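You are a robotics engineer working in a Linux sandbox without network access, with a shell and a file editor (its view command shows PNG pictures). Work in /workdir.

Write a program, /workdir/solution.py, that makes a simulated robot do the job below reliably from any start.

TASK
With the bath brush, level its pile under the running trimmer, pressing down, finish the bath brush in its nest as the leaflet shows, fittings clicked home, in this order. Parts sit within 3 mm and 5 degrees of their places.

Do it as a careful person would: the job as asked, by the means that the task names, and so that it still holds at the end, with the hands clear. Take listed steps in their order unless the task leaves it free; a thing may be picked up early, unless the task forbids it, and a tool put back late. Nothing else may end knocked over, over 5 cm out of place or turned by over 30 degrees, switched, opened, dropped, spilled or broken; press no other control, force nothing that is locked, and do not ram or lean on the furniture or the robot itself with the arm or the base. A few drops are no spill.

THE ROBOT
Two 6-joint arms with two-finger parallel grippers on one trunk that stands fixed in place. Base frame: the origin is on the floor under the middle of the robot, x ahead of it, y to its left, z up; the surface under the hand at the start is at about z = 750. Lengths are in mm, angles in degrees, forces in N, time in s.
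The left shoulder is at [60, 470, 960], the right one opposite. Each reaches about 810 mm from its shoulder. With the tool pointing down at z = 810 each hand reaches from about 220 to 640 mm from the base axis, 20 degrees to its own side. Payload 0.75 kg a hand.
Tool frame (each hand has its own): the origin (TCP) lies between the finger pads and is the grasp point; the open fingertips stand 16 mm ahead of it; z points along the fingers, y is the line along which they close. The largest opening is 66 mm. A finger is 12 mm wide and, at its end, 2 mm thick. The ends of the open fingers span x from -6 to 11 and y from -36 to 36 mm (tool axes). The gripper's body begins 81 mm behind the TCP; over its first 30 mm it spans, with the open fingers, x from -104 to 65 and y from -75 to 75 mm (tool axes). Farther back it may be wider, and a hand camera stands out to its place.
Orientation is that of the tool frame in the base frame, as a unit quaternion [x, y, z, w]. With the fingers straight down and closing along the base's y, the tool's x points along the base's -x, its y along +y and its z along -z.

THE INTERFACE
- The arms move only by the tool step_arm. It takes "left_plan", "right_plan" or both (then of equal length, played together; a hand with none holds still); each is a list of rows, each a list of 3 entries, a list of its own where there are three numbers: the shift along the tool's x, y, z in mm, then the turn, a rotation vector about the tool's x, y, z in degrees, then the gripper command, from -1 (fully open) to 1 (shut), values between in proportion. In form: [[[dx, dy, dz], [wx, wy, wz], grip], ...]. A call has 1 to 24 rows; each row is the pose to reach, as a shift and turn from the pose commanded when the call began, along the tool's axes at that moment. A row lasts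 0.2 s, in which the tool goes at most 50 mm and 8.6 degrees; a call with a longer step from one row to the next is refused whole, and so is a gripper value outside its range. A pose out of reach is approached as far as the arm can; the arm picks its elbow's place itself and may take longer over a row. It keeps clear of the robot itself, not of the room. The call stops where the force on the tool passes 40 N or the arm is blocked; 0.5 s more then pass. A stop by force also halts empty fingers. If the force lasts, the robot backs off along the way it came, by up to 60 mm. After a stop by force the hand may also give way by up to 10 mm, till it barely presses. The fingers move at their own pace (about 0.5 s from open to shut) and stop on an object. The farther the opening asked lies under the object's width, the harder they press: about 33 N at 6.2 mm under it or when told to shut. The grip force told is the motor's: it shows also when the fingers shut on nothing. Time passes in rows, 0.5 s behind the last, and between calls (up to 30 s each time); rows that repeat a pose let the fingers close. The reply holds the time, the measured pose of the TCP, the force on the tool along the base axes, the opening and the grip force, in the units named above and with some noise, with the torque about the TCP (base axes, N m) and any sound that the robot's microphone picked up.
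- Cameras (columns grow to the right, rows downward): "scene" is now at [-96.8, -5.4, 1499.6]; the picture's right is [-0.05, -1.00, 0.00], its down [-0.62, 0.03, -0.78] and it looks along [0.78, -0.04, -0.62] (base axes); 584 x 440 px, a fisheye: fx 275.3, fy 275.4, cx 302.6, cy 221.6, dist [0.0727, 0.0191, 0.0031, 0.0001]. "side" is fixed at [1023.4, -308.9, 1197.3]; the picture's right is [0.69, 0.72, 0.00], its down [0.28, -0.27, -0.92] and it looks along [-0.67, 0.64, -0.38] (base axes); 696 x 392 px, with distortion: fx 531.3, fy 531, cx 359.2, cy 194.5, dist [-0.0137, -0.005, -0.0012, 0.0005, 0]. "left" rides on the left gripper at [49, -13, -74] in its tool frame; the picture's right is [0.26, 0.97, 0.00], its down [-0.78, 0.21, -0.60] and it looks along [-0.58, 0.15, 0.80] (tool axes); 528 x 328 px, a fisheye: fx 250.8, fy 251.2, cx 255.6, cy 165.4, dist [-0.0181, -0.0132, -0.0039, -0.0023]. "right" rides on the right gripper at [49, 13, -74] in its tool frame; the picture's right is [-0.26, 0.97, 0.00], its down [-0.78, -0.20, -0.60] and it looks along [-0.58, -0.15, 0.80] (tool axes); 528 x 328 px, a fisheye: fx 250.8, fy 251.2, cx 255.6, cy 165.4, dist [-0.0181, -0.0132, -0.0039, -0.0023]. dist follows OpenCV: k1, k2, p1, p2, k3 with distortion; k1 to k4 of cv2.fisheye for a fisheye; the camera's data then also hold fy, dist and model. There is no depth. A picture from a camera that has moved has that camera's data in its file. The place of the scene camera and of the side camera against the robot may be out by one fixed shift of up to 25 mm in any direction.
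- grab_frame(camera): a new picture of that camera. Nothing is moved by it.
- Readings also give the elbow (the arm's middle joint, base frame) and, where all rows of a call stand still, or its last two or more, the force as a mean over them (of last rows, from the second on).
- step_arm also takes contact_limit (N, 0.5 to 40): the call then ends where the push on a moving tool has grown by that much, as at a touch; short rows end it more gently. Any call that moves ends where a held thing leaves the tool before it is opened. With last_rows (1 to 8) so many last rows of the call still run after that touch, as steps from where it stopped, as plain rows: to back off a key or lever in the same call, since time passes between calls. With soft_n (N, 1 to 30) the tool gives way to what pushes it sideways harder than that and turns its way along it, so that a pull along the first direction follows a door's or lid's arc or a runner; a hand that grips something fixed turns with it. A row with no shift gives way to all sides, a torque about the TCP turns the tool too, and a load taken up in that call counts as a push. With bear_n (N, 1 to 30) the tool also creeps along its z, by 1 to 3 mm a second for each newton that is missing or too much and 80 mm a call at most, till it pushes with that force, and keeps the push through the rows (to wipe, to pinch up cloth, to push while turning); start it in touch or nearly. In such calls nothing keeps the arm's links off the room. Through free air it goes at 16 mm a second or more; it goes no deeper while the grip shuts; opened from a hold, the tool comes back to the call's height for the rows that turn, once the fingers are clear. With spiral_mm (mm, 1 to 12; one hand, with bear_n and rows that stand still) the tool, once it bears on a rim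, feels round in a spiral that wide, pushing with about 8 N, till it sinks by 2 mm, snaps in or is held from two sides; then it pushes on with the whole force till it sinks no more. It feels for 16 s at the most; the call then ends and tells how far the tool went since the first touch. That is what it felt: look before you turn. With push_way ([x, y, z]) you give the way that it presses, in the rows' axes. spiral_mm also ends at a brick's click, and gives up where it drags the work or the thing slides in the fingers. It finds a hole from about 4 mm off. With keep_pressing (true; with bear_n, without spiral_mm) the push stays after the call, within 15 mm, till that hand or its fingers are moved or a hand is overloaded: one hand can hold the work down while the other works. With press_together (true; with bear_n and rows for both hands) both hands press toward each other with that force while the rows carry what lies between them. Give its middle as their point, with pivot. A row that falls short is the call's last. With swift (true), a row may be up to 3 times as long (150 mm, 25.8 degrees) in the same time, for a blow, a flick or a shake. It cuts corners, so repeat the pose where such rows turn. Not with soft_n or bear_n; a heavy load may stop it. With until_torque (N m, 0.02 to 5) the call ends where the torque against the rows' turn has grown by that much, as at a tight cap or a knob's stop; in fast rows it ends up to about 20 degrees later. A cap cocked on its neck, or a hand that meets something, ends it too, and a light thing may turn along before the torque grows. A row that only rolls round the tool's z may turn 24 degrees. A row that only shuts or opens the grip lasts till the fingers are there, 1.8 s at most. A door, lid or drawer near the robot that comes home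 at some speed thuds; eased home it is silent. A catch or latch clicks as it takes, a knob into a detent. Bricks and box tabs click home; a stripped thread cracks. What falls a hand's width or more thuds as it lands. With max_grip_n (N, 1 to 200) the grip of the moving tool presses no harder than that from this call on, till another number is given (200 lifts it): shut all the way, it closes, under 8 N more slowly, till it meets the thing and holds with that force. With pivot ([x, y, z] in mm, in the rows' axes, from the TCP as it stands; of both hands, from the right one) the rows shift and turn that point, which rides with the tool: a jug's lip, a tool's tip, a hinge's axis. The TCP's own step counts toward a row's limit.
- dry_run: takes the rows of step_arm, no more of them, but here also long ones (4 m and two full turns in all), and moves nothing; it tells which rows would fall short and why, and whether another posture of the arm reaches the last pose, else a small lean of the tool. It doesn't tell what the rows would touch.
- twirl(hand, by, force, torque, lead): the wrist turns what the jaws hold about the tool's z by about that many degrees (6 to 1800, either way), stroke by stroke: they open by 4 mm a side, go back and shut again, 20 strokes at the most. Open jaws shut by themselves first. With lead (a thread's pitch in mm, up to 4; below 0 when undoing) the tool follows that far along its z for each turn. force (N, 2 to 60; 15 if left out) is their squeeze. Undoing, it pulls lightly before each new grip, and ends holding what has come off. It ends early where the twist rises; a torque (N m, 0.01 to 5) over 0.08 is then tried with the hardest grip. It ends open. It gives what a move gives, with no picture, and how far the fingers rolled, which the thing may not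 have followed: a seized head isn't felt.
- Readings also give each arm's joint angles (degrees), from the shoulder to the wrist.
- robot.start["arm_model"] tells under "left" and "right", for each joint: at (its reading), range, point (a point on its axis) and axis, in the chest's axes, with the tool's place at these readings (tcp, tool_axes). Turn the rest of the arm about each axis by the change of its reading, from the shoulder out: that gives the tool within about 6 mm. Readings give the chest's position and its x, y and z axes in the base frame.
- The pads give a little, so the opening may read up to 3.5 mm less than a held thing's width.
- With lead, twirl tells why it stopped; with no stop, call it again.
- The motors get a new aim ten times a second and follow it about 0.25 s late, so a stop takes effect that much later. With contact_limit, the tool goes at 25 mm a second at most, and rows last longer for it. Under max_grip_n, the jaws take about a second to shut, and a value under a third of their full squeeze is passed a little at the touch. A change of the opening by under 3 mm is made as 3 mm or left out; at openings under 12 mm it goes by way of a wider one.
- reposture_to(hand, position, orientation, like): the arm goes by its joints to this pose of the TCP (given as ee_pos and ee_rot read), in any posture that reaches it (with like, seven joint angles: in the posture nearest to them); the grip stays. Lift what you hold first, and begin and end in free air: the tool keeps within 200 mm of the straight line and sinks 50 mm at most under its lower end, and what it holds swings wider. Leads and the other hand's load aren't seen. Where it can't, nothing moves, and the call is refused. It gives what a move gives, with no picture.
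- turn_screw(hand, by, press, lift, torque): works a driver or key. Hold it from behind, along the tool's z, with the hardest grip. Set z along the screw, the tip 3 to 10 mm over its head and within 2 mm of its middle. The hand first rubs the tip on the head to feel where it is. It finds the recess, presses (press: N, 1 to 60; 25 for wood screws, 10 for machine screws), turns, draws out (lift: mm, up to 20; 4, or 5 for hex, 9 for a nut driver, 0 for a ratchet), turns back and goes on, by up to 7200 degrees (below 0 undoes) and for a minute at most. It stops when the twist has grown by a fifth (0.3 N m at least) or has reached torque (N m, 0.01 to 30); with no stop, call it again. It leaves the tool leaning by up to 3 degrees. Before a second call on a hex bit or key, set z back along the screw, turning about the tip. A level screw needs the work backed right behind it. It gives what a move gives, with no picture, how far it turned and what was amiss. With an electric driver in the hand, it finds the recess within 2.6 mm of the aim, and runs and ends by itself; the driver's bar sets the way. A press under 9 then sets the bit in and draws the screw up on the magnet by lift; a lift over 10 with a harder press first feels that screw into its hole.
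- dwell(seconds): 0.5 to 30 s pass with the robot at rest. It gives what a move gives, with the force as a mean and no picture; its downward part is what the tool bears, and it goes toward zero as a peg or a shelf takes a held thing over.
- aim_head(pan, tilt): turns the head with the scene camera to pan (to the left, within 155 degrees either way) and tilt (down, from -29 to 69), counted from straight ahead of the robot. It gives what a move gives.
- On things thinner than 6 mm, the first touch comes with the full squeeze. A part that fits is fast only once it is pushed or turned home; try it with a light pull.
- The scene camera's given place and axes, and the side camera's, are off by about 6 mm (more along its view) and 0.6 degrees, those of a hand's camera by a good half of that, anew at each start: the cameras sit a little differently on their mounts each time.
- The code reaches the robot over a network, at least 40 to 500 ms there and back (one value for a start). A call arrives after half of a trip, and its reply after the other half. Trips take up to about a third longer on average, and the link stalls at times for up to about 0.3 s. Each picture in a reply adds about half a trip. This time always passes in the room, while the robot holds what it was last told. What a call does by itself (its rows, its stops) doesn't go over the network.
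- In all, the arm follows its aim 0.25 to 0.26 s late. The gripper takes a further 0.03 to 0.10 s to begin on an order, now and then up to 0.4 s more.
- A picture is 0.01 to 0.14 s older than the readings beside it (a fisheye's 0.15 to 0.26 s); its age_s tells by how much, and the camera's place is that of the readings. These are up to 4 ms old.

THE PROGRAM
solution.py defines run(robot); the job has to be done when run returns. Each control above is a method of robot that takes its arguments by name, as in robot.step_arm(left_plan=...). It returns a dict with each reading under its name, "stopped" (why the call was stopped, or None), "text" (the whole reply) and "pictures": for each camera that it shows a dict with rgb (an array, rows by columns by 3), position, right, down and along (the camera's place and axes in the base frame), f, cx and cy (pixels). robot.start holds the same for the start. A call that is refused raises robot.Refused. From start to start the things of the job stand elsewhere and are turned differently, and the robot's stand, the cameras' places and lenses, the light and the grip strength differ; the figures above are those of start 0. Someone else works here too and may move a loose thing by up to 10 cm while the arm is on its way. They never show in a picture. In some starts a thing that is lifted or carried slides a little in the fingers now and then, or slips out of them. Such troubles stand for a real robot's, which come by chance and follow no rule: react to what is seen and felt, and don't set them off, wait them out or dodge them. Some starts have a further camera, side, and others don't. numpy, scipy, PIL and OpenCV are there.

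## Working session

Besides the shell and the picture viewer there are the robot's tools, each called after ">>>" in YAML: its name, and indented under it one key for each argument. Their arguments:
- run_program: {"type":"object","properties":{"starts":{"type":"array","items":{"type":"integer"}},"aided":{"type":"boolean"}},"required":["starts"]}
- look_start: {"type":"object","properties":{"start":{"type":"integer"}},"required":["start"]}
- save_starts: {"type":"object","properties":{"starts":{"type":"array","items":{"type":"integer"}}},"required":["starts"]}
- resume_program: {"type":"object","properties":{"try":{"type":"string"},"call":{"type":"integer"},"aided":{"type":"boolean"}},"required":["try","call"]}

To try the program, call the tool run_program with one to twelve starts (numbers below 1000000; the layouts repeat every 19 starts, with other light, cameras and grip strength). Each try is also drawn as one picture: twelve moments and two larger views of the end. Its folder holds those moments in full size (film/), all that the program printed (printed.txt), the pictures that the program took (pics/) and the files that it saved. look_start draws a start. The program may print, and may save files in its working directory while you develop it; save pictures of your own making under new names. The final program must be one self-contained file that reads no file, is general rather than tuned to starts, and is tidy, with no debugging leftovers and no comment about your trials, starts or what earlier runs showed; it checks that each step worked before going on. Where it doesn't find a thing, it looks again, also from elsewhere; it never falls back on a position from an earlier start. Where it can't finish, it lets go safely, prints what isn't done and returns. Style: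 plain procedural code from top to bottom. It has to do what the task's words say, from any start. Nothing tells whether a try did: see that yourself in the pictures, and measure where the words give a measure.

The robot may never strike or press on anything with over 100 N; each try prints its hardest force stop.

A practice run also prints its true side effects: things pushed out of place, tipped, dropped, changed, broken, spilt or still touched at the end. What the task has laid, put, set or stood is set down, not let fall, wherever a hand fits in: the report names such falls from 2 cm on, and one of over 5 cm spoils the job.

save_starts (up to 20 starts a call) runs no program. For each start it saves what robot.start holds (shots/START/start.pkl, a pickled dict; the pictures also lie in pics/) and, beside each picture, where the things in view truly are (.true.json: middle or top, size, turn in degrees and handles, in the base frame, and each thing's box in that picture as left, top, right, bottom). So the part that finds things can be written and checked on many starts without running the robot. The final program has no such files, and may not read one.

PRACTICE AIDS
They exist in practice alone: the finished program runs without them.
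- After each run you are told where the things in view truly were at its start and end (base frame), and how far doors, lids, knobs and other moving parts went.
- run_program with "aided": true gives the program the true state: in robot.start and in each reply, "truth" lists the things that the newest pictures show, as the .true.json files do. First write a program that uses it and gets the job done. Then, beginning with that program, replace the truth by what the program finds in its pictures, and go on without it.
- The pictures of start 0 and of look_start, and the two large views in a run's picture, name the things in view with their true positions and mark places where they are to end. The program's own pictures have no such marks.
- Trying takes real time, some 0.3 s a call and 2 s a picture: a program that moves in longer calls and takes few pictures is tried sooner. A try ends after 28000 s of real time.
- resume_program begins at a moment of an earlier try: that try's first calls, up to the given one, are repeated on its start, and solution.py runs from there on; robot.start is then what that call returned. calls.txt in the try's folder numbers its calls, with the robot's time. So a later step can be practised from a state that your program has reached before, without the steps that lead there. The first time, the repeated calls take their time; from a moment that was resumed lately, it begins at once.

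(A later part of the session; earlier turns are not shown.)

```bash
cd /workdir; ls; wc src/*; cat src/p1*
```

```text
b1.py
b2.py
b3.py
b4.py
build.py
bundle.py
crop.py
e1.py
ed.py
ends.sh
fake.py
fakeall.sh
fk.sh
fr.py
fr2.py
fr3.py
fr4.py
geo.py
grid.py
hd.py
keep
kin.py
lab.py
last.sh
lib0.py
lib1.py
lr.sh
mk6.py
mont.py
off1.py
off2.py
off3.py
off4.py
off5.py
pics
pile.py
plt.py
pr.sh
rp.py
runs
setup_lay.py
sg.py
shots
side.py
sl.sh
solution.py
src
src_old
src_v1
src_v2
st.py
start0
t1.py
t2.py
t3.py
tb.py
tb2.py
trk.py
v
vis.py
w2.py
w3.py
w4.py
wad.py
wad2.py
wad3.py
wd.py
x1.py
x10.py
x11.py
x12.py
x13.py
x2.py
x3.py
x4.py
x5.py
x6.py
x7.py
x8.py
x9.py
xa.py
xf.py
xt.py
y1.py
y2.py
yh.py
zoom.py
  102   849  6782 src/dev.py
  211  1330  9337 src/p1_shapes.py
  310  1914 13433 src/p2_see.py
  311  2082 13828 src/p3_move.py
   80   537  3914 src/p4_start.py
  494  2922 20341 src/p5_job.py
 1508  9634 67635 total
"""Level the pile of a bath brush under the trimmer, then finish the brush in its nest.

Wire models of the things are fitted to the edges in the pictures. One Kalman filter holds
their poses together with the errors of the arms and cameras. The arms are moved by their
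joints, with sag, friction and the wanted push added to each command.
Lengths are in mm, angles in degrees and forces in N; a pose is a 4 x 4 matrix.
"""
import cv2
import numpy as np
from numpy.linalg import inv, norm
from scipy.spatial import ConvexHull
from scipy.spatial.transform import Rotation as Rot

RAD = np.pi / 180
HANDS = ('left', 'right')
SIDE = {'left': -1.0, 'right': 1.0}
BENCH_Z, BOARD_Z, TRIMMER_Z = 750.0, 766.0, 990.0
S = {}  # all that is known during a run


class Trouble(Exception):
    """A step cannot be done."""


class Lost(Trouble):
    """A part is not where it should be."""


# ---------------------------------------------------------------- poses

def frame(p=(0, 0, 0), R=np.eye(3)):
    p = np.asarray(p, float)
    T = np.zeros(np.broadcast_shapes(p.shape[:-1], R.shape[:-2]) + (4, 4))
    T[..., :3, :3], T[..., :3, 3], T[..., 3, 3] = R, p, 1
    return T


def turn(axes, *angles):
    angles = np.stack(np.broadcast_arrays(*angles), -1).astype(float)
    R = Rot.from_euler(axes, angles.reshape(-1, len(axes)), degrees=True).as_matrix()
    return frame(R=R.reshape(angles.shape[:-1] + (3, 3)))


def flat(x=0.0, y=0.0, z=0.0, yaw=0.0):
    return frame(np.stack(np.broadcast_arrays(x, y, z), -1)) @ turn('Z', yaw)


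def up(dz):
    return flat(z=dz)


def nudge(d):
    return frame(d[:3], Rot.from_rotvec(d[3:] * RAD).as_matrix())


def gap(T):
    return np.r_[T[:3, 3], Rot.from_matrix(T[:3, :3]).as_rotvec() / RAD]


def put(T, P):
    return np.asarray(P, float) @ T[:3, :3].T + T[:3, 3]


def heading(v):
    return np.arctan2(v[1], v[0]) / RAD


def lean(T):
    return np.arccos(np.clip(T[..., 2, 2], -1, 1)) / RAD


def grid(*values):
    return [a.ravel() for a in np.meshgrid(*values)]


def lacking(*amounts):
    return (np.maximum(amounts, 0) ** 2).sum(0)


def adjoint(T):
    """Takes a small motion in the axes of T to the axes that T is given in."""
    A = np.zeros((6, 6))
    A[:3, :3] = A[3:, 3:] = T[:3, :3]
    A[:3, 3:] = np.cross(T[:3, 3], T[:3, :3].T).T * RAD
    return A


# ---------------------------------------------------------------- shapes

def ring(r, z, x=0.0, y=0.0, n=32):
    a = np.arange(n) * 2 * np.pi / n
    return np.c_[x + r * np.cos(a), y + r * np.sin(a), np.full(n, float(z))]


def rect(x0, x1, y0, y1, z):
    return np.array([[x0, y0, z], [x1, y0, z], [x1, y1, z], [x0, y1, z]], float)


def solid(tone, *points):
    """A convex body. Its outline is sought in that tone; with no tone it only hides others."""
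    v = np.vstack(points).astype(float)
    hull = ConvexHull(v)
    edges, faces = [], []
    for f, (corners, neighbours) in enumerate(zip(hull.simplices, hull.neighbors)):
        for k, g in enumerate(neighbours):
            if g > f and hull.equations[f, :3] @ hull.equations[g, :3] < 0.99999:
                edges.append(np.delete(corners, k))
                faces.append(hull.equations[[f, g]])
    planes = np.unique(hull.equations.round(4), axis=0)
    return dict(tone=tone, v=v, e=np.array(edges), faces=np.array(faces), planes=planes)


def box(tone, x0, x1, y0, y1, z0, z1):
    return solid(tone, rect(x0, x1, y0, y1, z0), rect(x0, x1, y0, y1, z1))


def post(tone, r, z0, z1, x=0.0, y=0.0, n=32):
    return solid(tone, ring(r, z0, x, y, n), ring(r, z1, x, y, n))


def mark(tone, v, closed=True):
    """A line or the rim of a hole on a face."""
    i = np.arange(len(v) if closed else len(v) - 1)
    return dict(tone=tone, v=v, e=np.c_[i, (i + 1) % len(v)])


def finger(side):
    """A finger, from the middle of its tip's inner edge."""
    tip = [[5.05, 0, 0], [-5.05, 0, 0], [5.05, 1, 0], [-5.05, 1, 0],
           [8.12, 1.62, -15], [8.12, 7.32, -15], [-10.27, 1.39, -15], [-10.27, 5.2, -15]]
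    blade = [[8.5, 1.2, -14.6], [8.5, 7.7, -14.6], [-10.7, 1, -14.6], [-10.7, 5.6, -14.6],
             [15.5, 5.5, -50.8], [15.5, 22.4, -50.8], [-28.7, 6.3, -67.8], [-28.7, 20, -67.8]]
    knuckle = [ring(8.6, y, 14.7, -66.8, 12)[:, [0, 2, 1]] for y in (5, 26)]
    knuckle.append([[13.7, 4, -47], [13.7, 20, -47], [-10, 4, -52], [-30.4, 5, -66], [-30.4, 26, -66]])
    mirror = np.array([1, side, 1])
    return [solid('dark', mirror * tip), solid(None, mirror * blade), solid(None, mirror * np.vstack(knuckle)),
            box(None, -21, 17, 5 * side, 26 * side, -97, -67)]


NEST = flat(-165.1, -54.8)
PINS = put(NEST, [(x, side * y, 0) for x, y in ((-33.8, 33.7), (33.8, 33.7), (165.6, 22.6)) for side in (-1, 1)])
HANDLE_END, HANDLE_TOP = 195.5, 18.0
PAD_X, GRIP_X, RIVET_PITCH, EYELET_X = 64.0, 124.3, 27.5, 181.6
TABLE = np.array([[-231.8, -107, 0], [-245.8, 35.5, 0], [-135.6, 132.2, 0], [146, 133.7, 0], [143, -83, 0]])
TOMMY_BAR = np.array([[-169, 127, 57], [-180, 192, 57], [-131, 192, 57], [-131, 127, 57]])
CARD = np.array([[0, -208, 4], [0, 208, 4], [151, 208, 264], [151, -208, 264]])

# What the things look like. The origin of a loose part is the middle of its foot (the brush:
# of its head), that of the board lies in its top, that of the trimmer on its table under the drum.
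LOOKS = {
    'finger -': finger(-1),
    'finger +': finger(1),
    'board': [box('wood', -229, 229, -109, 109, -16, 0), box('dark', 74.7, 214.5, -4.8, 89.9, 0, 8),
              mark('line', put(NEST, ring(41.7, 0.4, n=64))),
              mark('line', put(NEST, rect(38, 194.6, -16.7, 16.7, 0.4)), closed=False)]
             + [post('grey', 3.6, 0, 7, x, y) for x, y, _ in PINS],
    'brush': [box('blue', 38, 195.1, -16.7, 16.7, 0, HANDLE_TOP), post('blue', 41.6, 0, 18),
              solid(None, ring(38, 16), ring(47, 46)),
              mark('dark', ring(3.8, HANDLE_TOP, PAD_X)), mark('dark', ring(5.45, HANDLE_TOP, EYELET_X))]
             + [mark('dark', ring(3.0, HANDLE_TOP, GRIP_X + k * RIVET_PITCH)) for k in (-1, 0, 1)],
    'grip': [box('brown', -41.6, 41.6, -12, 12, 0, 11)]
            + [mark('dark', ring(3.25, 11, k * RIVET_PITCH)) for k in (-1, 0, 1)],
    'rivet': [post('brass', 5.7, 22.8, 27.6), post('brass', 2.75, 0, 22.8), mark('brass', ring(5.7, 27.6))],
    'pad': [post('red', 9.7, 11.7, 19.5), post('red', 3.5, 0, 11.7)],
    'eyelet': [post('any', 9, 17.3, 22.4), post('steel', 5.3, 0, 17.3),
               mark('dark', ring(3.1, 22.4)), mark('grey', ring(9.05, 22.4))],
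    'loop': [solid('light', *[ring(8.8 + 2.2 * np.cos(a), 2.2 * np.sin(a), 0, 24.5)[:, [0, 2, 1]]
                              for a in np.linspace(-np.pi / 2, np.pi / 2, 7)]),
             post('light', 5.85, 14, 16), post('light', 3, 0, 14)],
    'trimmer': [solid('any', TABLE, TABLE - (0, 0, 5)),
                solid('dark', *[ring(20, y, 0, 54)[:, [0, 2, 1]] for y in (-66, 66)]),
                box('dark', -34, 25, -84, 84, 76, 104.5), box('light', -65.8, 23, -105, 88, 104.5, 111.7),
                box('any', -131.7, 130, 126.2, 203, 27.8, 85), post('red', 10.6, -185, 146.5, -109.5, 177.3),
                box('green', -128.8, 130, 145.5, 212.5, 146.5, 167.7), post('green', 36, -186, -6, -28.7, 4),
                post('green', 90, 20.7, 153, -12.4, 318.3), post('dark', 84.6, -120, 20.7, -12.4, 318.3),
                solid('green', *[ring(r, z, 9.3, 177.8) for r, z in ((62, 237), (66, 243), (62, 249))]),
                solid('dark', *[ring(15.3, x, 13.6, 218)[:, [2, 0, 1]] for x in (159, 167)]),
                post(None, 44, -240, -56, -285, 132.5)],
    'leaflet': [solid('light', CARD, CARD + (2, 0, -1))],
}

# What the arms have to keep clear of. The stacks of brushes stand at the trimmer's foot.
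BULK = {
    'room': [box(None, -900, 2000, -2000, 2000, 0, BENCH_Z), box(None, -400, 175, -700, 700, 0, 836),
             box(None, -200, -20, -90, 90, 0, 1600)]
            + [post(None, 85, 0, 1000, 60, y, 8) for y in (-470, 470)],
    'board': [box(None, -230, 230, -110, 110, -40, 0), box(None, 75, 215, -5, 90, -20, 8)]
             + [post(None, 4, -20, 7, x, y, 8) for x, y, _ in PINS],
    'leaflet': [solid(None, CARD, CARD * (1.15, 1, 0))],
    'trimmer': [solid(None, TABLE, TABLE - (0, 0, 12)), box(None, -66, 30, -110, 130, 80, 115),
                box(None, -131, 130, 126, 205, 28, 250), solid(None, TOMMY_BAR, TOMMY_BAR + (0, 0, 10)),
                post(None, 13, -240, 28, -105, 176, 8), post(None, 98, -240, 160, -12, 318, 8),
                post(None, 48, -240, -56, -285, 132.5, 8), post(None, 48, -240, -104, -289, 318, 8),
                post(None, 48, -240, -194, -335, 8, 8), box(None, -235, 200, -420, 420, -240, -150)],
    'brush': [post(None, 48, 0, 46, n=8), box(None, 0, 196, -17, 17, 0, HANDLE_TOP)],
    'grip': [box(None, -42, 42, -12, 12, 0, 11)],
    'rivet': [post(None, 6, 0, 28, n=8)],
    'pad': [post(None, 10, 0, 20, n=8)],
    'eyelet': [post(None, 9, 0, 23, n=8)],
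    'loop': [box(None, -11, 11, -5, 5, 0, 36)],
}

# Where the parts are first looked for, in the axes of the board.
LAID_OUT = {'brush': (-164.5, 52.4), 'grip': (144.8, -54.8), 'rivet 1': (95, 15), 'rivet 2': (145, 15),
            'rivet 3': (195, 15), 'pad': (95, 70), 'eyelet': (145, 70), 'loop': (195, 70)}


def kind(name):
    return name[-8:] if 'finger' in name else name.split()[0]
```

```bash
cd /workdir; cat src/p2*
```

```text
# ---------------------------------------------------------------- edges in a picture

# A thing stands out from what lies behind it in one of these mixes of red, green and blue.
TONES = {'any': [(0, 0, 0)], 'line': [(0, 0, 0)], 'dark': [(-.5, -.5, -.5)], 'light': [(.3, .5, .7)],
         'blue': [(-1, 0, 1)], 'wood': [(1, 0, -1)], 'brown': [(0, -1, -.6)], 'red': [(1, -1, 0)],
         'green': [(-1.5, 1.5, 0)], 'grey': [(-1, 0, 1.3)], 'brass': [(.6, .3, -1.7), (.5, .1, 0)],
         'steel': [(1.6, 0, -.8), (.3, .5, .7)]}


def bend(pic, t):
    k, t2 = pic['dist'], np.minimum(t * t, 1.8)
    return 1 + t2 * (k[0] + t2 * (k[1] + t2 * (k[2] + t2 * k[3])))


def project(pic, X):
    """Pixels of points given in the axes of a fisheye camera."""
    r = np.hypot(X[..., 0], X[..., 1]) + 1e-9
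    t = np.minimum(np.arctan2(r, X[..., 2]), 1.35)
    d = t * bend(pic, t) / r
    return np.stack([pic['f'] * X[..., 0] * d + pic['cx'], pic['fy'] * X[..., 1] * d + pic['cy']], -1)


def on_level(pic, uv, z):
    """Where the rays of pixels meet the level z."""
    x, y = (uv[..., 0] - pic['cx']) / pic['f'], (uv[..., 1] - pic['cy']) / pic['fy']
    t = d = np.hypot(x, y) + 1e-9
    for _ in range(10):
        t = d / bend(pic, t)
    T = world(pic['camera'])
    ray = np.stack([x / d * np.sin(t), y / d * np.sin(t), np.cos(t)], -1) @ T[:3, :3].T
    return T[:3, 3] + ray * (z - T[2, 3]) / np.minimum(ray[..., 2:], -1e-3)


def hidden(part, eye, P):
    normals = part['planes'][:, :3]
    a, b = normals @ eye + part['planes'][:, 3] + 0.15, (P - eye) @ normals.T
    t = -a / np.where(b == 0, 1e-9, b)
    return np.where(b < 0, t, 0).max(1) < np.where(b >= 0, t, 1).min(1, initial=1)


def contour(pic, part, T):
    """Points a few pixels apart on the contour of a part, with their pixels and outward normals."""
    v, e, eye = put(T, part['v']), part['e'], inv(T)[:, 3]
    if 'faces' in part:
        front = part['faces'] @ eye > 0
        e = e[front[:, 0] != front[:, 1]]
    t = np.linspace(0, 1, 17)[:, None]
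    fine = v[e[:, 0], None] * (1 - t) + v[e[:, 1], None] * t
    fine /= norm(fine, axis=2, keepdims=True)
    arc = np.r_[0, np.cumsum(norm(np.diff(fine, axis=1), axis=2))] * pic['f']
    t, i = np.modf(np.interp(np.arange(1, arc[-1], np.clip(arc[-1] / 50, 2, 4)), arc, np.arange(len(arc)) / 16))
    a, b = v[e[i.astype(int)].T]
    X = a + (b - a) * t[:, None]
    uv = project(pic, X)
    n = (project(pic, X + (b - a) * 1e-3) - uv)[:, ::-1] * (1, -1)
    inward = project(pic, X + (v.mean(0) - X) * 1e-3) - uv
    n *= np.where((inward * n).sum(1) > 0, -1, 1)[:, None] / (norm(n, axis=1)[:, None] + 1e-12)
    return X, uv, n


def outline(pic, names):
    """The points of the named things' contours that should show in the picture."""
    back = inv(world(pic['camera']))
    poses = {name: back @ world(name) for name in S['shown']}
    rows = []
    for name in names:
        for part in LOOKS[kind(name)]:
            if part['tone']:
                X, uv, n = contour(pic, part, poses[name])
                rows.append((X, uv, n) + tuple(np.full(len(X), a) for a in (name, part['tone'], len(rows))))
    o = dict(zip(('X', 'uv', 'n', 'name', 'tone', 'part'), map(np.concatenate, zip(*rows))))
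    size = np.array(pic['rgb'].shape[1::-1])
    ok = (o['X'][:, 2] > 0.58 * norm(o['X'], axis=1)) & ((o['uv'] > 4) & (o['uv'] < size - 5)).all(1)
    for name, T in poses.items():
        T = inv(T)
        P = put(T, o['X'])
        for part in LOOKS[kind(name)]:
            if 'planes' in part:
                ok[ok] = ~hidden(part, T[:3, 3], P[ok])
    return {key: value[ok] for key, value in o.items()}


def edges(pic, o, reach):
    """For each point of an outline: how far out the best edge lies (pixels), and how clear it is."""
    s = np.arange(-reach - 2, reach + 2.01, 0.5)
    profile = 0
    for k in (-1.5, 0, 1.5):
        m = np.float32((o['uv'] + o['n'][:, ::-1] * (k, -k))[:, None] + s[:, None] * o['n'][:, None])
        profile = profile + cv2.remap(pic['smooth'], m, None, cv2.INTER_LINEAR, borderMode=cv2.BORDER_REPLICATE) / 3
    fall, s = profile[:, 2:-6] - profile[:, 6:-2], s[5:-5]
    sig = (np.array([(TONES[tone] * 2)[:2] for tone in o['tone']]) @ fall.transpose(0, 2, 1)).max(1)
    plain, line = o['tone'] == 'any', o['tone'] == 'line'
    sig[plain] = norm(fall[plain], axis=2)
    light = profile[line].sum(2)
    sig[line] = np.minimum(light[:, :-8], light[:, 8:]) - light[:, 4:-4]
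    sig /= profile.mean((1, 2))[:, None] + 30
    a, b, c = sig[:, :-2], sig[:, 1:-1], sig[:, 2:]
    merit = np.sqrt(np.maximum(b, 0)) * ((b >= a) & (b > c)) * np.exp(-0.5 * (s / reach) ** 2)
    best = np.arange(len(merit)), merit.argmax(1)
    a, b, c = a[best], b[best], c[best]
    off = s[best[1]] + 0.25 * np.clip((a - c) / np.minimum(a - 2 * b + c, -1e-9), -1, 1)
    return off, np.clip((b - 0.04) / 0.10, 0, 1) * (merit[best] > 0)


def nearness(pic, tone):
    """Half-size maps for 12 directions: how near an edge of that tone lies."""
    if tone not in pic:
        img = cv2.GaussianBlur(pic['smooth'], (0, 0), 0.7)
        level = cv2.blur(img.mean(2), (9, 9)) + 30
        g = img @ np.float32([(1 / 3,) * 3] if tone in ('any', 'line') else TONES[tone]).T
        gx, gy, xx, xy, yy = (np.atleast_3d(cv2.Sobel(g, -1, *order)) / level[..., None]
                              for order in ((1, 0), (0, 1), (2, 0), (1, 1), (0, 2)))
        maps = []
        for u, v, _ in ring(1, 0, n=12).tolist():
            m = -gx * u - gy * v
            if tone == 'line':
                m = 2 * (xx * u * u + 2 * xy * u * v + yy * v * v) - abs(m)
            else:
                m = (abs(m) if tone == 'any' else m) - abs(gx * v - gy * u)
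            m = cv2.dilate(np.clip((m.max(2) - 0.08) / 0.2, 0, 1), np.ones((5, 5)))[::2, ::2]
            m = cv2.GaussianBlur(m, (0, 0), 1.3) - 0.6 * cv2.blur(m, (17, 17))
            maps.append(np.pad(m[1:-1, 1:-1], 1))
        pic[tone] = np.array(maps)
    return pic[tone]


def search(pic, o, T, spread, n=1000):
    """The motion (in the axes T, drawn with that covariance) that lays an outline best on the edges."""
    rng = S['rng']
    some = rng.permutation(len(o['X']))[:150]
    tones, tone = np.unique(o['tone'][some], return_inverse=True)
    maps = np.array([nearness(pic, t) for t in tones])
    way = np.round(heading(o['n'][some].T) / 30).astype(int) % 12
    P, root = put(inv(T), o['X'][some]), np.linalg.cholesky(spread)
    draws = np.vstack([np.zeros(6), rng.normal(size=(2 * n, 6))])
    for k in range(6):
        d = draws @ root.T
        R = T[:3, :3] @ Rot.from_rotvec(d[:, 3:] * RAD).as_matrix()
        X = np.float32(P @ R.transpose(0, 2, 1) + put(T, d[:, :3])[:, None])
        uv = np.clip(project(pic, X) / 2 + 0.5, 0, np.array(maps.shape[:1:-1]) - 1).astype(int)
        merit = maps[tone, way, uv[..., 1], uv[..., 0]].mean(1) - 0.003 * (draws ** 2).sum(1)
        best = draws[np.argsort(-merit)[:40]]
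        draws = np.vstack([best, rng.choice(best, n) + rng.normal(size=(n, 6)) * 0.5 * 0.62 ** k])
    return root @ best[0]


# ---------------------------------------------------------------- what is where

def place(name, parent, T, sd=(0,) * 6):
    """Enter a pose in the filter, or start it afresh: T in its parent's axes, unsure by sd in its own."""
    if name in S['nodes']:
        at = S['nodes'][name]['at']
    else:
        at = slice(len(S['x']), len(S['x']) + 6)
        S['x'], S['cov'] = np.pad(S['x'], (0, 6)), np.pad(S['cov'], (0, 6))
    S['nodes'][name] = dict(parent=parent, T=T, at=at)
    S['x'][at] = S['cov'][at] = S['cov'][:, at] = 0
    doubt(name, sd)
    if kind(name) in LOOKS and name not in S['shown']:
        S['shown'].append(name)


def doubt(name, sd, keep=1.0, axes=np.eye(4)):
    """Make a pose less sure by sd, which counts in the given axes (seen from its own)."""
    at, root = S['nodes'][name]['at'], adjoint(axes) * sd
    S['x'][at] *= keep
    S['cov'][at] *= keep
    S['cov'][:, at] *= keep
    S['cov'][at, at] += root @ root.T


def belief():
    return {key: S[key].copy() for key in ('nodes', 'x', 'cov', 'shown')}


def restore(kept):
    S.update({key: value.copy() for key, value in kept.items()})


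def local(name):
    node = S['nodes'][name]
    x = S['x'][node['at']]
    if name.endswith('joints'):
        return arm(kind(name), S['q'][kind(name)] + x)
    return node['T'] @ nudge(x)


def holder(name):
    return S['nodes'][name]['parent']


def world(name):
    return np.eye(4) if name == 'room' else world(holder(name)) @ local(name)


def between(a, b):
    return inv(world(a)) @ world(b)


def rides_on(name, other):
    return name == other or name != 'room' and rides_on(holder(name), other)


def riders(name):
    return [other for other in S['shown'] if rides_on(other, name)]


def twists(name):
    """How the pose moves, in the room's axes, with each entry of the filter's state."""
    if name == 'room':
        return np.zeros((6, len(S['x'])))
    node = S['nodes'][name]
    J, A = twists(node['parent']), adjoint(world(name))
    if name.endswith('joints'):
        A = A @ jacobian(kind(name), S['q'][kind(name)] + S['x'][node['at']])
    J[:, node['at']] = A
    return J


def align(pic, name, n=1000):
    """Lay a thing, with all that rides on it, roughly on the picture."""
    o = outline(pic, riders(name))
    if len(o['X']) >= 8:
        J = adjoint(inv(world(name))) @ (twists(name) - twists(pic['camera']))
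        spread = J @ S['cov'] @ J.T + 1e-6 * np.eye(6)
        d = search(pic, o, between(pic['camera'], name), spread, n)
        S['x'] += S['cov'] @ J.T @ np.linalg.solve(spread, d)


def fit(pic, names=None, rough=(), n=1000, loosen=(0,) * 6, reach=6):
    """Update the filter from a picture. Tells for each thing what share of its outline was found."""
    names, prior, cov = names or S['shown'], S['x'].copy(), S['cov']
    for name in rough:
        align(pic, name, n)
        doubt(name, loosen)
    for reach in [r for r in (8, 6, 4, 3, 2, 2) if rough or r <= reach]:
        o = outline(pic, names)
        if len(o['X']) < 8:
            S['x'] = prior
            return dict.fromkeys(names, 0.0)
        off, clear = edges(pic, o, reach)
        g = np.stack([((project(pic, o['X'] + e / 100) - o['uv']) * o['n']).sum(1) * 100 for e in np.eye(3)], 1)
        G = np.c_[g, np.cross(o['X'], g) * RAD] @ adjoint(inv(world(pic['camera'])))
        weight = clear / (1 + (off / (0.3 * reach)) ** 2) / max(1, reach / 3) ** 2
        weight /= 1 + np.bincount(o['part'])[o['part']] / 25
        A, b, eye = np.zeros_like(cov), 0, twists(pic['camera'])
        for name in np.unique(o['name']):
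            m, J = o['name'] == name, twists(name) - eye
            # Blur and glare shift all edges of a part alike.
            alike = (o['part'][m] == o['part'][m, None]) * weight[m]
            GW = G[m].T * weight[m] @ (np.eye(m.sum()) - alike / (alike.sum(1, keepdims=True) + 3))
            A += J.T @ GW @ G[m] @ J
            b = b + J.T @ GW @ off[m]
        after = np.linalg.solve(np.eye(len(cov)) + cov @ A, cov)
        S['x'] = prior + after @ (b + A @ (S['x'] - prior))
    S['cov'] = (after + after.T) / 2
    found = clear * (abs(off) < 1.3)
    return {name: found[o['name'] == name].sum() / max(8, (o['name'] == name).sum()) for name in names}


def camera_pose(pic):
    axes = np.array([pic['right'], pic['down'], pic['along']], float).T
    return frame(pic['position'], Rot.from_matrix(axes).as_matrix())


def picture(camera):
    reply = S['robot'].grab_frame(camera=camera)
    listen(reply)
    pic = dict(reply['pictures'][camera], camera=camera + ' camera')
    pic['dist'] = [float(k) for k in pic['dist']]
    pic['smooth'] = cv2.GaussianBlur(np.float32(pic['rgb']), (0, 0), 0.7)
    if camera in HANDS:
        note_pose(camera, camera_pose(pic) @ inv(frame(TIPS) @ S['nodes'][pic['camera']]['T']), S['q'][camera])
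    else:
        S['nodes'][pic['camera']]['T'] = camera_pose(pic)
    return pic


def patches(pic, colour, z):
    """The largest near patches of a colour, as poses on the level z with x along their length."""
    img = pic['smooth']
    bright = img[img.sum(2) > np.percentile(img.sum(2), 75)]
    r, g, b = (img / np.median(bright, axis=0)).transpose(2, 0, 1)
    mask = {'blue': (b > 1.35 * r + 0.03) & (b > 1.15 * g), 'green': (g > 1.3 * r + 0.02) & (g > 0.95 * b)}[colour]
    _, label, stats, _ = cv2.connectedComponentsWithStats(
        cv2.morphologyEx(np.uint8(mask), cv2.MORPH_OPEN, np.ones((3, 3))))
    poses = []
    for k in 1 + np.argsort(-stats[1:, cv2.CC_STAT_AREA])[:4]:
        P = on_level(pic, np.argwhere(label == k)[:, ::-1], z)
        middle, (length, width), yaw = cv2.minAreaRect(np.float32(P[:, :2]))
        if norm(middle) < 1300:
            poses.append(flat(*middle, z, yaw + 90 * (width > length)))
    return poses


def seek(pic, name, guesses, sd, enough, parent='room', n=1000):
    """Try a thing at several poses and keep the one that fits best. Tells how well."""
    before, best, best_share = belief(), None, -1
    for T in guesses:
        place(name, parent, inv(world(parent)) @ T, sd)
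        share = np.mean(list(fit(pic, riders(name), [name], n, 5 * np.array(sd)).values()))
        if share > best_share:
            best, best_share = belief(), share
        restore(before)
        if share > enough:
            break
    restore(best or before)
    return best_share
```

```bash
cd /workdir; cat src/p3* src/p4*
```

```text
# ---------------------------------------------------------------- the arms

UPPER, FORE, WRIST, KINK = 305.85, 300.0, 199.7, 11.23
LOW = np.array([-170, -95, 19, -80, -60, -165.0])
HIGH = np.array([170, 70, 160, 80, 122, 165.0])
STIFF = np.array([43, 265, 227, 10.6, 37, 10.4]) * 1000 * RAD  # N mm for each degree off the command
STICK = np.array([0.31, 0.5, 0.46, 0.14, 0.11, 0.3])  # degrees that friction holds a joint back
TIPS = np.array([4.7, 0, 13.6])  # from the TCP to the middle of the fingertips, the origin of a hand


def arm(h, q):
    """The tool in the axes of the shoulder, for one set of joint angles or many."""
    q, s = np.moveaxis(q, -1, 0), SIDE[h]
    return (turn('ZY', s * q[0], q[1] + KINK) @ up(UPPER) @ turn('Y', q[2] - KINK) @ up(FORE)
            @ turn('ZYZ', s * q[3], q[4], s * q[5]) @ up(WRIST))


def jacobian(h, q):
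    return np.array([gap(T) for T in inv(arm(h, q)) @ arm(h, q + np.eye(6) / 100)]).T * 100


def misreading(h):
    return S['x'][S['nodes'][h + ' joints']['at']]


def hand_at(h, q):
    """Where the hand truly is when its joints read q."""
    return world(h + ' shoulder') @ arm(h, q + misreading(h)) @ between(h + ' joints', h)


def posture(h, T):
    """The joint angles that bring the tool to T, in the axes of the shoulder, or near it."""
    x, y, z = np.moveaxis(T[..., :3, 3] - WRIST * T[..., :3, 2], -1, 0)
    stretched = (UPPER + FORE) * np.cos((LOW[2] + misreading(h)[2] - KINK) * RAD / 2)
    d = np.clip(np.sqrt(x * x + y * y + z * z), 10, stretched)
    waist, slope = heading((x, y)), heading((z, np.hypot(x, y)))
    u = np.arccos((UPPER ** 2 + d * d - FORE ** 2) / (2 * UPPER * d)) / RAD
    f = np.arccos((FORE ** 2 + d * d - UPPER ** 2) / (2 * FORE * d)) / RAD
    M, s = inv(turn('ZY', waist, slope + f)) @ T, SIDE[h]
    # A nearly straight wrist does not swing sideways; the waist makes up for that.
    a, b = M[..., 0, 2], M[..., 1, 2]
    roll = heading((a * a + 0.03 * np.exp(-25 * (a * a + b * b)), a * b))
    M = turn('Z', -roll) @ M
    waist = waist + heading((norm(T[..., :2, 3], axis=-1), WRIST * M[..., 1, 2]))
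    q = [s * waist, slope - u - KINK, u + f + KINK, s * roll,
         heading((M[..., 2, 2], M[..., 0, 2])), s * heading((M[..., 1, 1], M[..., 1, 0]))]
    return np.stack(q, -1)


def joints_for(h, T):
    """What the joints have to read for the hand to be truly at T (one pose or many)."""
    T = inv(world(h + ' shoulder')) @ T @ between(h, h + ' joints')
    T[..., 3] += (T - arm(h, posture(h, T)))[..., 3]
    return posture(h, T) - misreading(h)


def strain(q):
    """By how many degrees the joints lie outside their working range."""
    return (np.maximum(LOW - q, 0) + np.maximum(q - HIGH, 0)).sum(-1)


def shortfall(h, q, T):
    """By how much the joint angles q miss the pose T or their working range."""
    return strain(q) + norm((hand_at(h, q) - T)[..., :3, :] * (20, 20, 20, 1), axis=(-2, -1))


def give(h, q, force, point=TIPS):
    """How far the joints yield to a force (room axes) at a point of the tool."""
    f = arm(h, q + misreading(h))[:3, :3].T @ force
    return np.r_[f / RAD, np.cross(point, f)] @ jacobian(h, q + misreading(h)) / STIFF


def sag(h, q):
    """How far the joints yield to the weight of the arm and its load."""
    upper, fore = np.sin((q[1] + KINK) * RAD), np.sin((q[1] + q[2]) * RAD)
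    own = np.array([0, 0.85 * upper + 0.25 * fore, 0.3 * fore, 0, 0, 0]) + give(h, q, (0, 0, -3), (-15, 0, -90))
    if held(h) == 'brush':
        return own + give(h, q, (0, 0, -1.2), put(between(h + ' joints', 'brush'), (55, 0, 10)))
    return own


def command(h, q, way=0, force=(0, 0, 0)):
    """The command under which the joints, moving that way, come to read q and the fingertips push with a force."""
    bent = sag(h, q)
    friction = np.maximum(STICK, bent * (0, 0.65, 0, 0, 0, 0))
    return q - bent - S['lag'][h] + friction * way + give(h, q, force)


def note_pose(h, T, q):
    """Take over a reading of the tool's pose; it is finer than the joints' own readings q."""
    J, w = jacobian(h, q), np.array([1, 1, 1, 0.3, 0.3, 0.3])
    miss = gap(inv(S['nodes'][h + ' shoulder']['T'] @ arm(h, q)) @ T)
    q = q + np.linalg.solve(J.T * w @ J + 0.02 * np.eye(6), J.T * w @ miss)
    keep = np.exp(-norm(q - S['q'].get(h, q)) / 60 - 0.01)
    doubt(h, np.sqrt(1 - keep ** 2) * np.array([1, 1, 1, 0.25, 0.25, 0.25]), keep)
    S['q'][h] = q


def listen(reply):
    heard = reply['text'].partition('heard')[2].partition('\n')[0]
    S['clicked'] |= 'snap' in heard or 'click' in heard


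def note(reply):
    S['reply'] = reply
    listen(reply)
    for h in HANDS:
        T = frame(reply[h + '_ee_pos'], Rot.from_quat(reply[h + '_ee_rot']).as_matrix())
        note_pose(h, T, np.delete(reply[h + '_joint angles'], 2))
        for sign, side in (('-', -1), ('+', 1)):
            place(f'{h} finger {sign}', h, flat(y=side * width(h) / 2), (0.1, 0.4, 0.1, 0.2, 0.1, 0.1))


def width(h):
    return S['reply'][h + '_width']


def held(h):
    return next((name for name in LAID_OUT if S['nodes'].get(name, {}).get('parent') == h), None)


def play(h, commands):
    """Send joint commands, one for each row. False if the arm was stopped."""
    aims = [S['aim'][h]]
    for q in commands:
        step = gap(inv(arm(h, aims[-1])) @ arm(h, q))
        aims += list(np.linspace(aims[-1], q, 2 + int(max(norm(step[:3]) / 48, norm(step[3:]) / 8.3)))[1:])
    for i in range(0, len(aims) - 1, 24):
        poses = arm(h, np.array(aims[i:i + 25]))
        rows = [[d[:3].tolist(), d[3:].tolist(), S['grip'][h]] for d in map(gap, inv(poses[0]) @ poses[1:])]
        note(S['robot'].step_arm(**{h + '_plan': rows}))
        if S['reply']['stopped'] or 'out of reach' in S['reply']['text']:
            S['aim'][h] = S['q'][h]
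            S['adrift'].add(h)
            return False
    S['aim'][h] = aims[-1]
    return True


def anchor(h):
    """Rows count from the last command, which a stop changes: set it anew, in free air."""
    if h in S['adrift']:
        S['adrift'].remove(h)
        S['aim'][h] = command(h, S['q'][h])
        T = S['nodes'][h + ' shoulder']['T'] @ arm(h, S['aim'][h])
        note(S['robot'].reposture_to(hand=h, position=T[:3, 3].tolist(), like=list(S['reply'][h + '_joint angles']),
                                     orientation=Rot.from_matrix(T[:3, :3]).as_quat().tolist()))


def paced(h, path, speed):
    """A joint path cut into rows that start and end softly; speed is a share of the fastest."""
    T = arm(h, path)
    turned = Rot.from_matrix((inv(T[:-1]) @ T[1:])[:, :3, :3]).magnitude() / RAD
    step = np.max([norm(np.diff(T[:, :3, 3], axis=0), axis=1) / 42, turned / 7.5,
                   abs(np.diff(path, axis=0)).max(1) / 9], axis=0)
    done = np.r_[0, np.cumsum(step / speed + 1e-6)]
    pace = np.ones(1) if done[-1] < 0.5 else np.r_[0.5, np.ones(int(done[-1] - 0.25)), 0.55, 0.2]
    at = np.cumsum(pace) / pace.sum() * done[-1]
    return np.stack([np.interp(at, done, joint) for joint in path.T], 1)


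def follow(h, rows, forces):
    """Make the joints read these rows, while the fingertips push with these forces (room axes)."""
    last, way, commands = S['q'][h], np.zeros(6), []
    for q, force in zip(rows, forces):
        pull = q + give(h, q, force)
        moved = abs(pull - last) > 0.05
        way, last = np.where(moved, np.sign(pull - last), way), np.where(moved, pull, last)
        commands.append(command(h, q, way, force))
    return play(h, commands + commands[-1:])


def drive(h, path, speed=1.0, push=(0, 0, 0), learn=0.0):
    """Go along a joint path. In free air, the share learn of the miss goes to correct later commands."""
    rows = paced(h, np.vstack([S['q'][h], path]), speed)
    S['lag'][h] *= np.exp(-abs(rows[-1] - S['q'][h]) / 150)
    free = follow(h, rows, [push] * len(rows))
    if free:
        S['lag'][h] += learn * np.clip(S['q'][h] - rows[-1], -0.8, 0.8)
    return free


def press(h, q, *forces):
    """Bear down on what the hand touches when its joints read q."""
    return follow(h, [q] * len(forces), [(0, 0, -force) for force in forces])


def line(h, *poses):
    """The joint path that takes the hand straight from pose to pose."""
    start, steps = world(h), []
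    for T in poses:
        steps += [start @ nudge(gap(inv(start) @ T) * t) for t in np.linspace(0.1, 1, 10)]
        start = T
    path = joints_for(h, np.array(steps))
    jump = abs(np.diff(path, axis=0, prepend=[S['q'][h]])).max()
    if jump > 90 or shortfall(h, path, np.array(steps)).max() > strain(S['q'][h]) + 20:
        raise Trouble(f'the {h} arm cannot reach')
    return path


def settle(h, T, within, tries=3):
    """Correct the hand till it stands at T."""
    for _ in range(tries):
        path = line(h, T)
        miss = gap(inv(hand_at(h, path[-1])) @ world(h))
        if norm(miss * (1, 1, 1, 0.4, 0.4, 0.6)) < within or not drive(h, path, 0.3, learn=0.15):
            break


def lift(h, by):
    drive(h, line(h, up(by) @ world(h)), 0.1 if held(h) else 0.4)
    anchor(h)


def jaws(h, opening):
    """Open or shut the fingers, with no push left on the arm."""
    S['grip'][h] = float(np.clip(1 - opening / 33, -1, 1))
    play(h, [command(h, S['q'][h])] * 3)


# ---------------------------------------------------------------- keeping clear

FINGER_BALLS = np.array([[2.5, 1, -3, 3], [-2.5, 1, -3, 3], [4, 3, -13, 4], [-5, 3, -13, 4], [5, 7, -25, 6],
                         [-8, 6, -25, 6], [6, 11, -39, 8], [-11, 9, -39, 8], [8, 15, -56, 12], [-15, 13, -56, 11],
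                         [11, 15, -70, 13], [-17, 15, -70, 13], [-2, 15, -87, 20]])
BODY_BALLS = np.array([[-4, y, -110, 23] for y in (-58, -30, 0, 30, 58)] + [[-6, 0, z, 30] for z in (-143, -178)]
                      + [[-87, 0, -117, 31], [-54, 0, -138, 22], [-19, -66, -104, 11], [-19, 66, -104, 11]], float)
PART_BALLS = {'brush': [[x, y, z, 14] for z in (14, 33) for x, y, _ in ring(31, 0, n=8)]
                       + [[x, y, 9, 9] for x in range(57, 196, 26) for y in (-8, 8)],
              'grip': [[x, y, 5.5, 5.5] for x in (-36, 0, 36) for y in (-7, 7)]}


def obstacles(without=None, above=0):
    """The faces of all bulk in the room that reaches above a level, ten for each body."""
    bodies = []
    for name in ['room'] + S['shown']:
        if name != without and not any(rides_on(name, h) for h in HANDS):
            T = world(name)
            bodies += [np.resize(part['planes'], (10, 4)) @ inv(T) for part in BULK[kind(name)]
                       if put(T, part['v'])[:, 2].max() > above]
    return np.float32(bodies).transpose(1, 0, 2)


def hand_balls(h, opening, name=None, T=None):
    """Balls (x, y, z, radius) that fill the hand, and the part that it holds at T."""
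    one = FINGER_BALLS + (0, opening / 2, 0, 0)
    balls = [BODY_BALLS, one, one * (1, -1, 1, 1), [[47, 14 * SIDE[h], -97, 14]]]
    if name:
        part = np.array(PART_BALLS.get(name, [[0, 0, 4, 4]]), float)
        balls.append(np.c_[put(T, part[:, :3]), part[:, 3]])
    return np.vstack(balls)


def room_round(T, balls, faces):
    """The least room round the balls, for each of many poses."""
    P = np.float32((T @ np.c_[balls[:, :3], np.ones(len(balls))].T).transpose(1, 0, 2).reshape(4, -1))
    outside = faces[0] @ P
    for face in faces[1:]:
        np.maximum(outside, face @ P, out=outside)
    return (outside.min(0).reshape(len(T), -1) - balls[:, 3]).min(1)


def clearance(h, q, balls, faces):
    """The least room round the hand and the forearm, for each of many sets of joint angles."""
    waist, shoulder, elbow = (q + misreading(h)).T[:3]
    forearm = (world(h + ' shoulder') @ turn('ZY', SIDE[h] * waist, shoulder + KINK) @ up(UPPER)
               @ turn('Y', elbow - KINK))
    along = np.array([[0, y, z, 21 if z else 32] for z in range(0, 301, 30) for y in (-14, 14)])
    return np.minimum(room_round(hand_at(h, q), balls, faces), room_round(forearm, along, faces))


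def route(h, start, goal):
    """A joint path, bent as far as is needed to keep clear of the room."""
    name, t = held(h), np.linspace(0, 1, 25)
    opening = max(width(h), 33 * (1 - S['grip'][h]))
    balls, faces = hand_balls(h, opening, name, name and local(name)), obstacles()
    straight = np.linspace(start, goal, len(t))
    waves = np.sin(np.pi * np.outer(t, (1, 2, 3))) / (1, 2, 3)
    ends = clearance(h, straight[[0, -1]], balls, faces)
    climb = min(150, norm(goal - start))
    wanted = np.minimum(25, np.minimum(ends[0] + climb * t, ends[1] + climb * (1 - t)) - 2)
    bends = np.zeros((1, 3, 6))
    for k in range(20):
        paths = straight + waves @ bends
        short = np.maximum(wanted - clearance(h, paths.reshape(-1, 6), balls, faces).reshape(-1, len(t)), 0)
        cost = norm(np.diff(paths, axis=1), axis=2).sum(1) + (short ** 2).sum(1) / 3 + 10 * strain(paths).sum(1)
        cost += norm(np.diff(arm(h, paths)[..., :3, 3], axis=1), axis=2).sum(1) / 3
        order = np.argsort(cost)[:5]
        if short[order[0]].max() < 5 and (k == 0 or k > 4):
            break
        fresh = S['rng'].normal(size=(45, 3, 6)) * (1, 1, 1, 0, 1, 0.5) * (2 + climb / 12) * 0.88 ** k
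        bends = np.vstack([bends[order], S['rng'].choice(bends[order], 45) + fresh])
    if (wanted - short[order[0]]).min() < min(3, ends.min() - 5):
        raise Trouble(f'no free way for the {h} arm')
    return paths[order[0]]


def travel(h, T, speed=1.0):
    """Go to a pose through free air."""
    goal = joints_for(h, T)
    if shortfall(h, goal, T) > 20:
        raise Trouble(f'the {h} arm cannot reach')
    for _ in range(3):
        anchor(h)
        if drive(h, route(h, S['q'][h], goal), speed, learn=0.15):
            return
        if 'out of reach' not in S['reply']['text']:
            break
    raise Trouble(f'the {h} arm was stopped on its way')


# ---------------------------------------------------------------- the first look round

REST = np.array([75, -30, 108, 0, 95, 30.0])
HEAD_VIEWS = ((12, 44), (0, 52), (28, 40), (-20, 44))


def wake(robot):
    """Start the filter, draw both arms back, and learn how the hands' cameras see the fingers."""
    S.update(robot=robot, nodes={}, x=np.zeros(0), cov=np.zeros((0, 0)), shown=[], q={}, aim={}, adrift=set(HANDS),
             grip=dict.fromkeys(HANDS, -1.0), lag={h: np.zeros(6) for h in HANDS}, clicked=False,
             rng=np.random.default_rng(0))
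    start = robot.start
    place('scene camera', 'room', camera_pose(start['pictures']['scene']), (14, 14, 14, 0.5, 0.5, 0.5))
    for h in HANDS:
        hand = frame(start[h + '_ee_pos'], Rot.from_quat(start[h + '_ee_rot']).as_matrix()) @ frame(TIPS)
        place(h + ' shoulder', 'room', flat(60, -470 * SIDE[h], 960), (2, 2, 2, 0.2, 0.2, 0))
        place(h + ' joints', h + ' shoulder', None, (1.3, 1.5, 2.5, 2.8, 2.5, 3))
        place(h + ' flange', h + ' joints', frame(TIPS), (1.2, 1.2, 1.5, 0.3, 0.3, 0))
        place(h, h + ' flange', np.eye(4), (1, 1, 1, 0.25, 0.25, 0.25))
        place(h + ' camera', h, inv(hand) @ camera_pose(start['pictures'][h]), (2.3, 2.3, 4.8, 0.3, 0.3, 0.3))
    note(start)
    for h in HANDS:
        # The joints' errors largely cancel at the fingertips.
        J = (adjoint(inv(world(h))) @ twists(h))[:3]
        S['cov'] -= S['cov'] @ J.T @ inv(J @ S['cov'] @ J.T + 50 * np.eye(3)) @ J @ S['cov']
        see_fingers(h)


def see_fingers(h):
    """The fingers' edges are those that stay while the arm draws back and the background changes."""
    anchor(h)
    pics, path = [picture(h)], [S['q'][h] - (0, 10, 0, 0, 0, 0)]
    for pitch in (65, 5, 35, REST[4]):
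        drive(h, path + [np.r_[REST[:4], pitch, REST[5]]])
        pics, path = pics + [picture(h)], []
    lasting = np.mean([np.maximum(nearness(pic, 'any'), nearness(pic, 'grey')) for pic in pics], 0)
    align(dict(pics[0], dark=lasting), h, 3000)
    if max(min(fit(pic, [h + ' finger -', h + ' finger +'], reach=3).values()) for pic in pics) < 0.3:
        raise Trouble(f'the {h} camera does not show the fingers')
    doubt(h + ' camera', (0.3, 0.3, 0.6, 0, 0, 0))


def rest(h):
    if abs(S['q'][h] - REST).max() > 5:
        travel(h, hand_at(h, REST))


def brushes(pic, level):
    """The poses on a level that would make the blue patches of a picture the brush's handle."""
    return [T @ turn('Z', yaw) @ flat(-95, 0, -12) for T in patches(pic, 'blue', level + 12) for yaw in (0, 180)]


def survey():
    """Find the board, the trimmer and the leaflet with the head's camera."""
    place('board', 'room', np.eye(4))
    for name in ('brush', 'grip'):
        place(name, 'board', flat(*LAID_OUT[name]), (1, 1, 0.1, 0.1, 0.1, 1))
    for pan, tilt in HEAD_VIEWS:
        note(S['robot'].aim_head(pan=pan, tilt=tilt))
        before, pic = belief(), picture('scene')
        boards = [T @ inv(local('brush')) for T in brushes(pic, BOARD_Z)]
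        if seek(pic, 'board', boards * 2, (15, 15, 0, 0, 0, 3), 0.72) > 0.5:
            trimmers = [flat(*T[:2, 3] - (0, y), TRIMMER_Z)
                        for T in patches(pic, 'green', TRIMMER_Z + 60) for y in (270, 190)]
            if seek(pic, 'trimmer', trimmers, (45, 45, 1, 0.1, 0.1, 4), 0.5, n=2000) > 0.42:
                break
        restore(before)
    else:
        raise Trouble('the board or the trimmer is not to be seen')
    x, y = world('board')[:2, 3]
    beside = flat(x - 95, y + 500, BENCH_Z)
    if seek(pic, 'leaflet', [beside] * 2, (25, 30, 0, 0, 0, 5), 0.5) < 0.25:
        place('leaflet', 'room', beside @ flat(y=-20))
    for name in list(LAID_OUT)[2:]:
        place(name, 'board', flat(*LAID_OUT[name]), (1, 1, 0.1, 0.1, 0.1, 1))
    fit(pic, [name for name in S['shown'] if 'finger' not in name])
    for h in HANDS:
        look(h, 'board')
```

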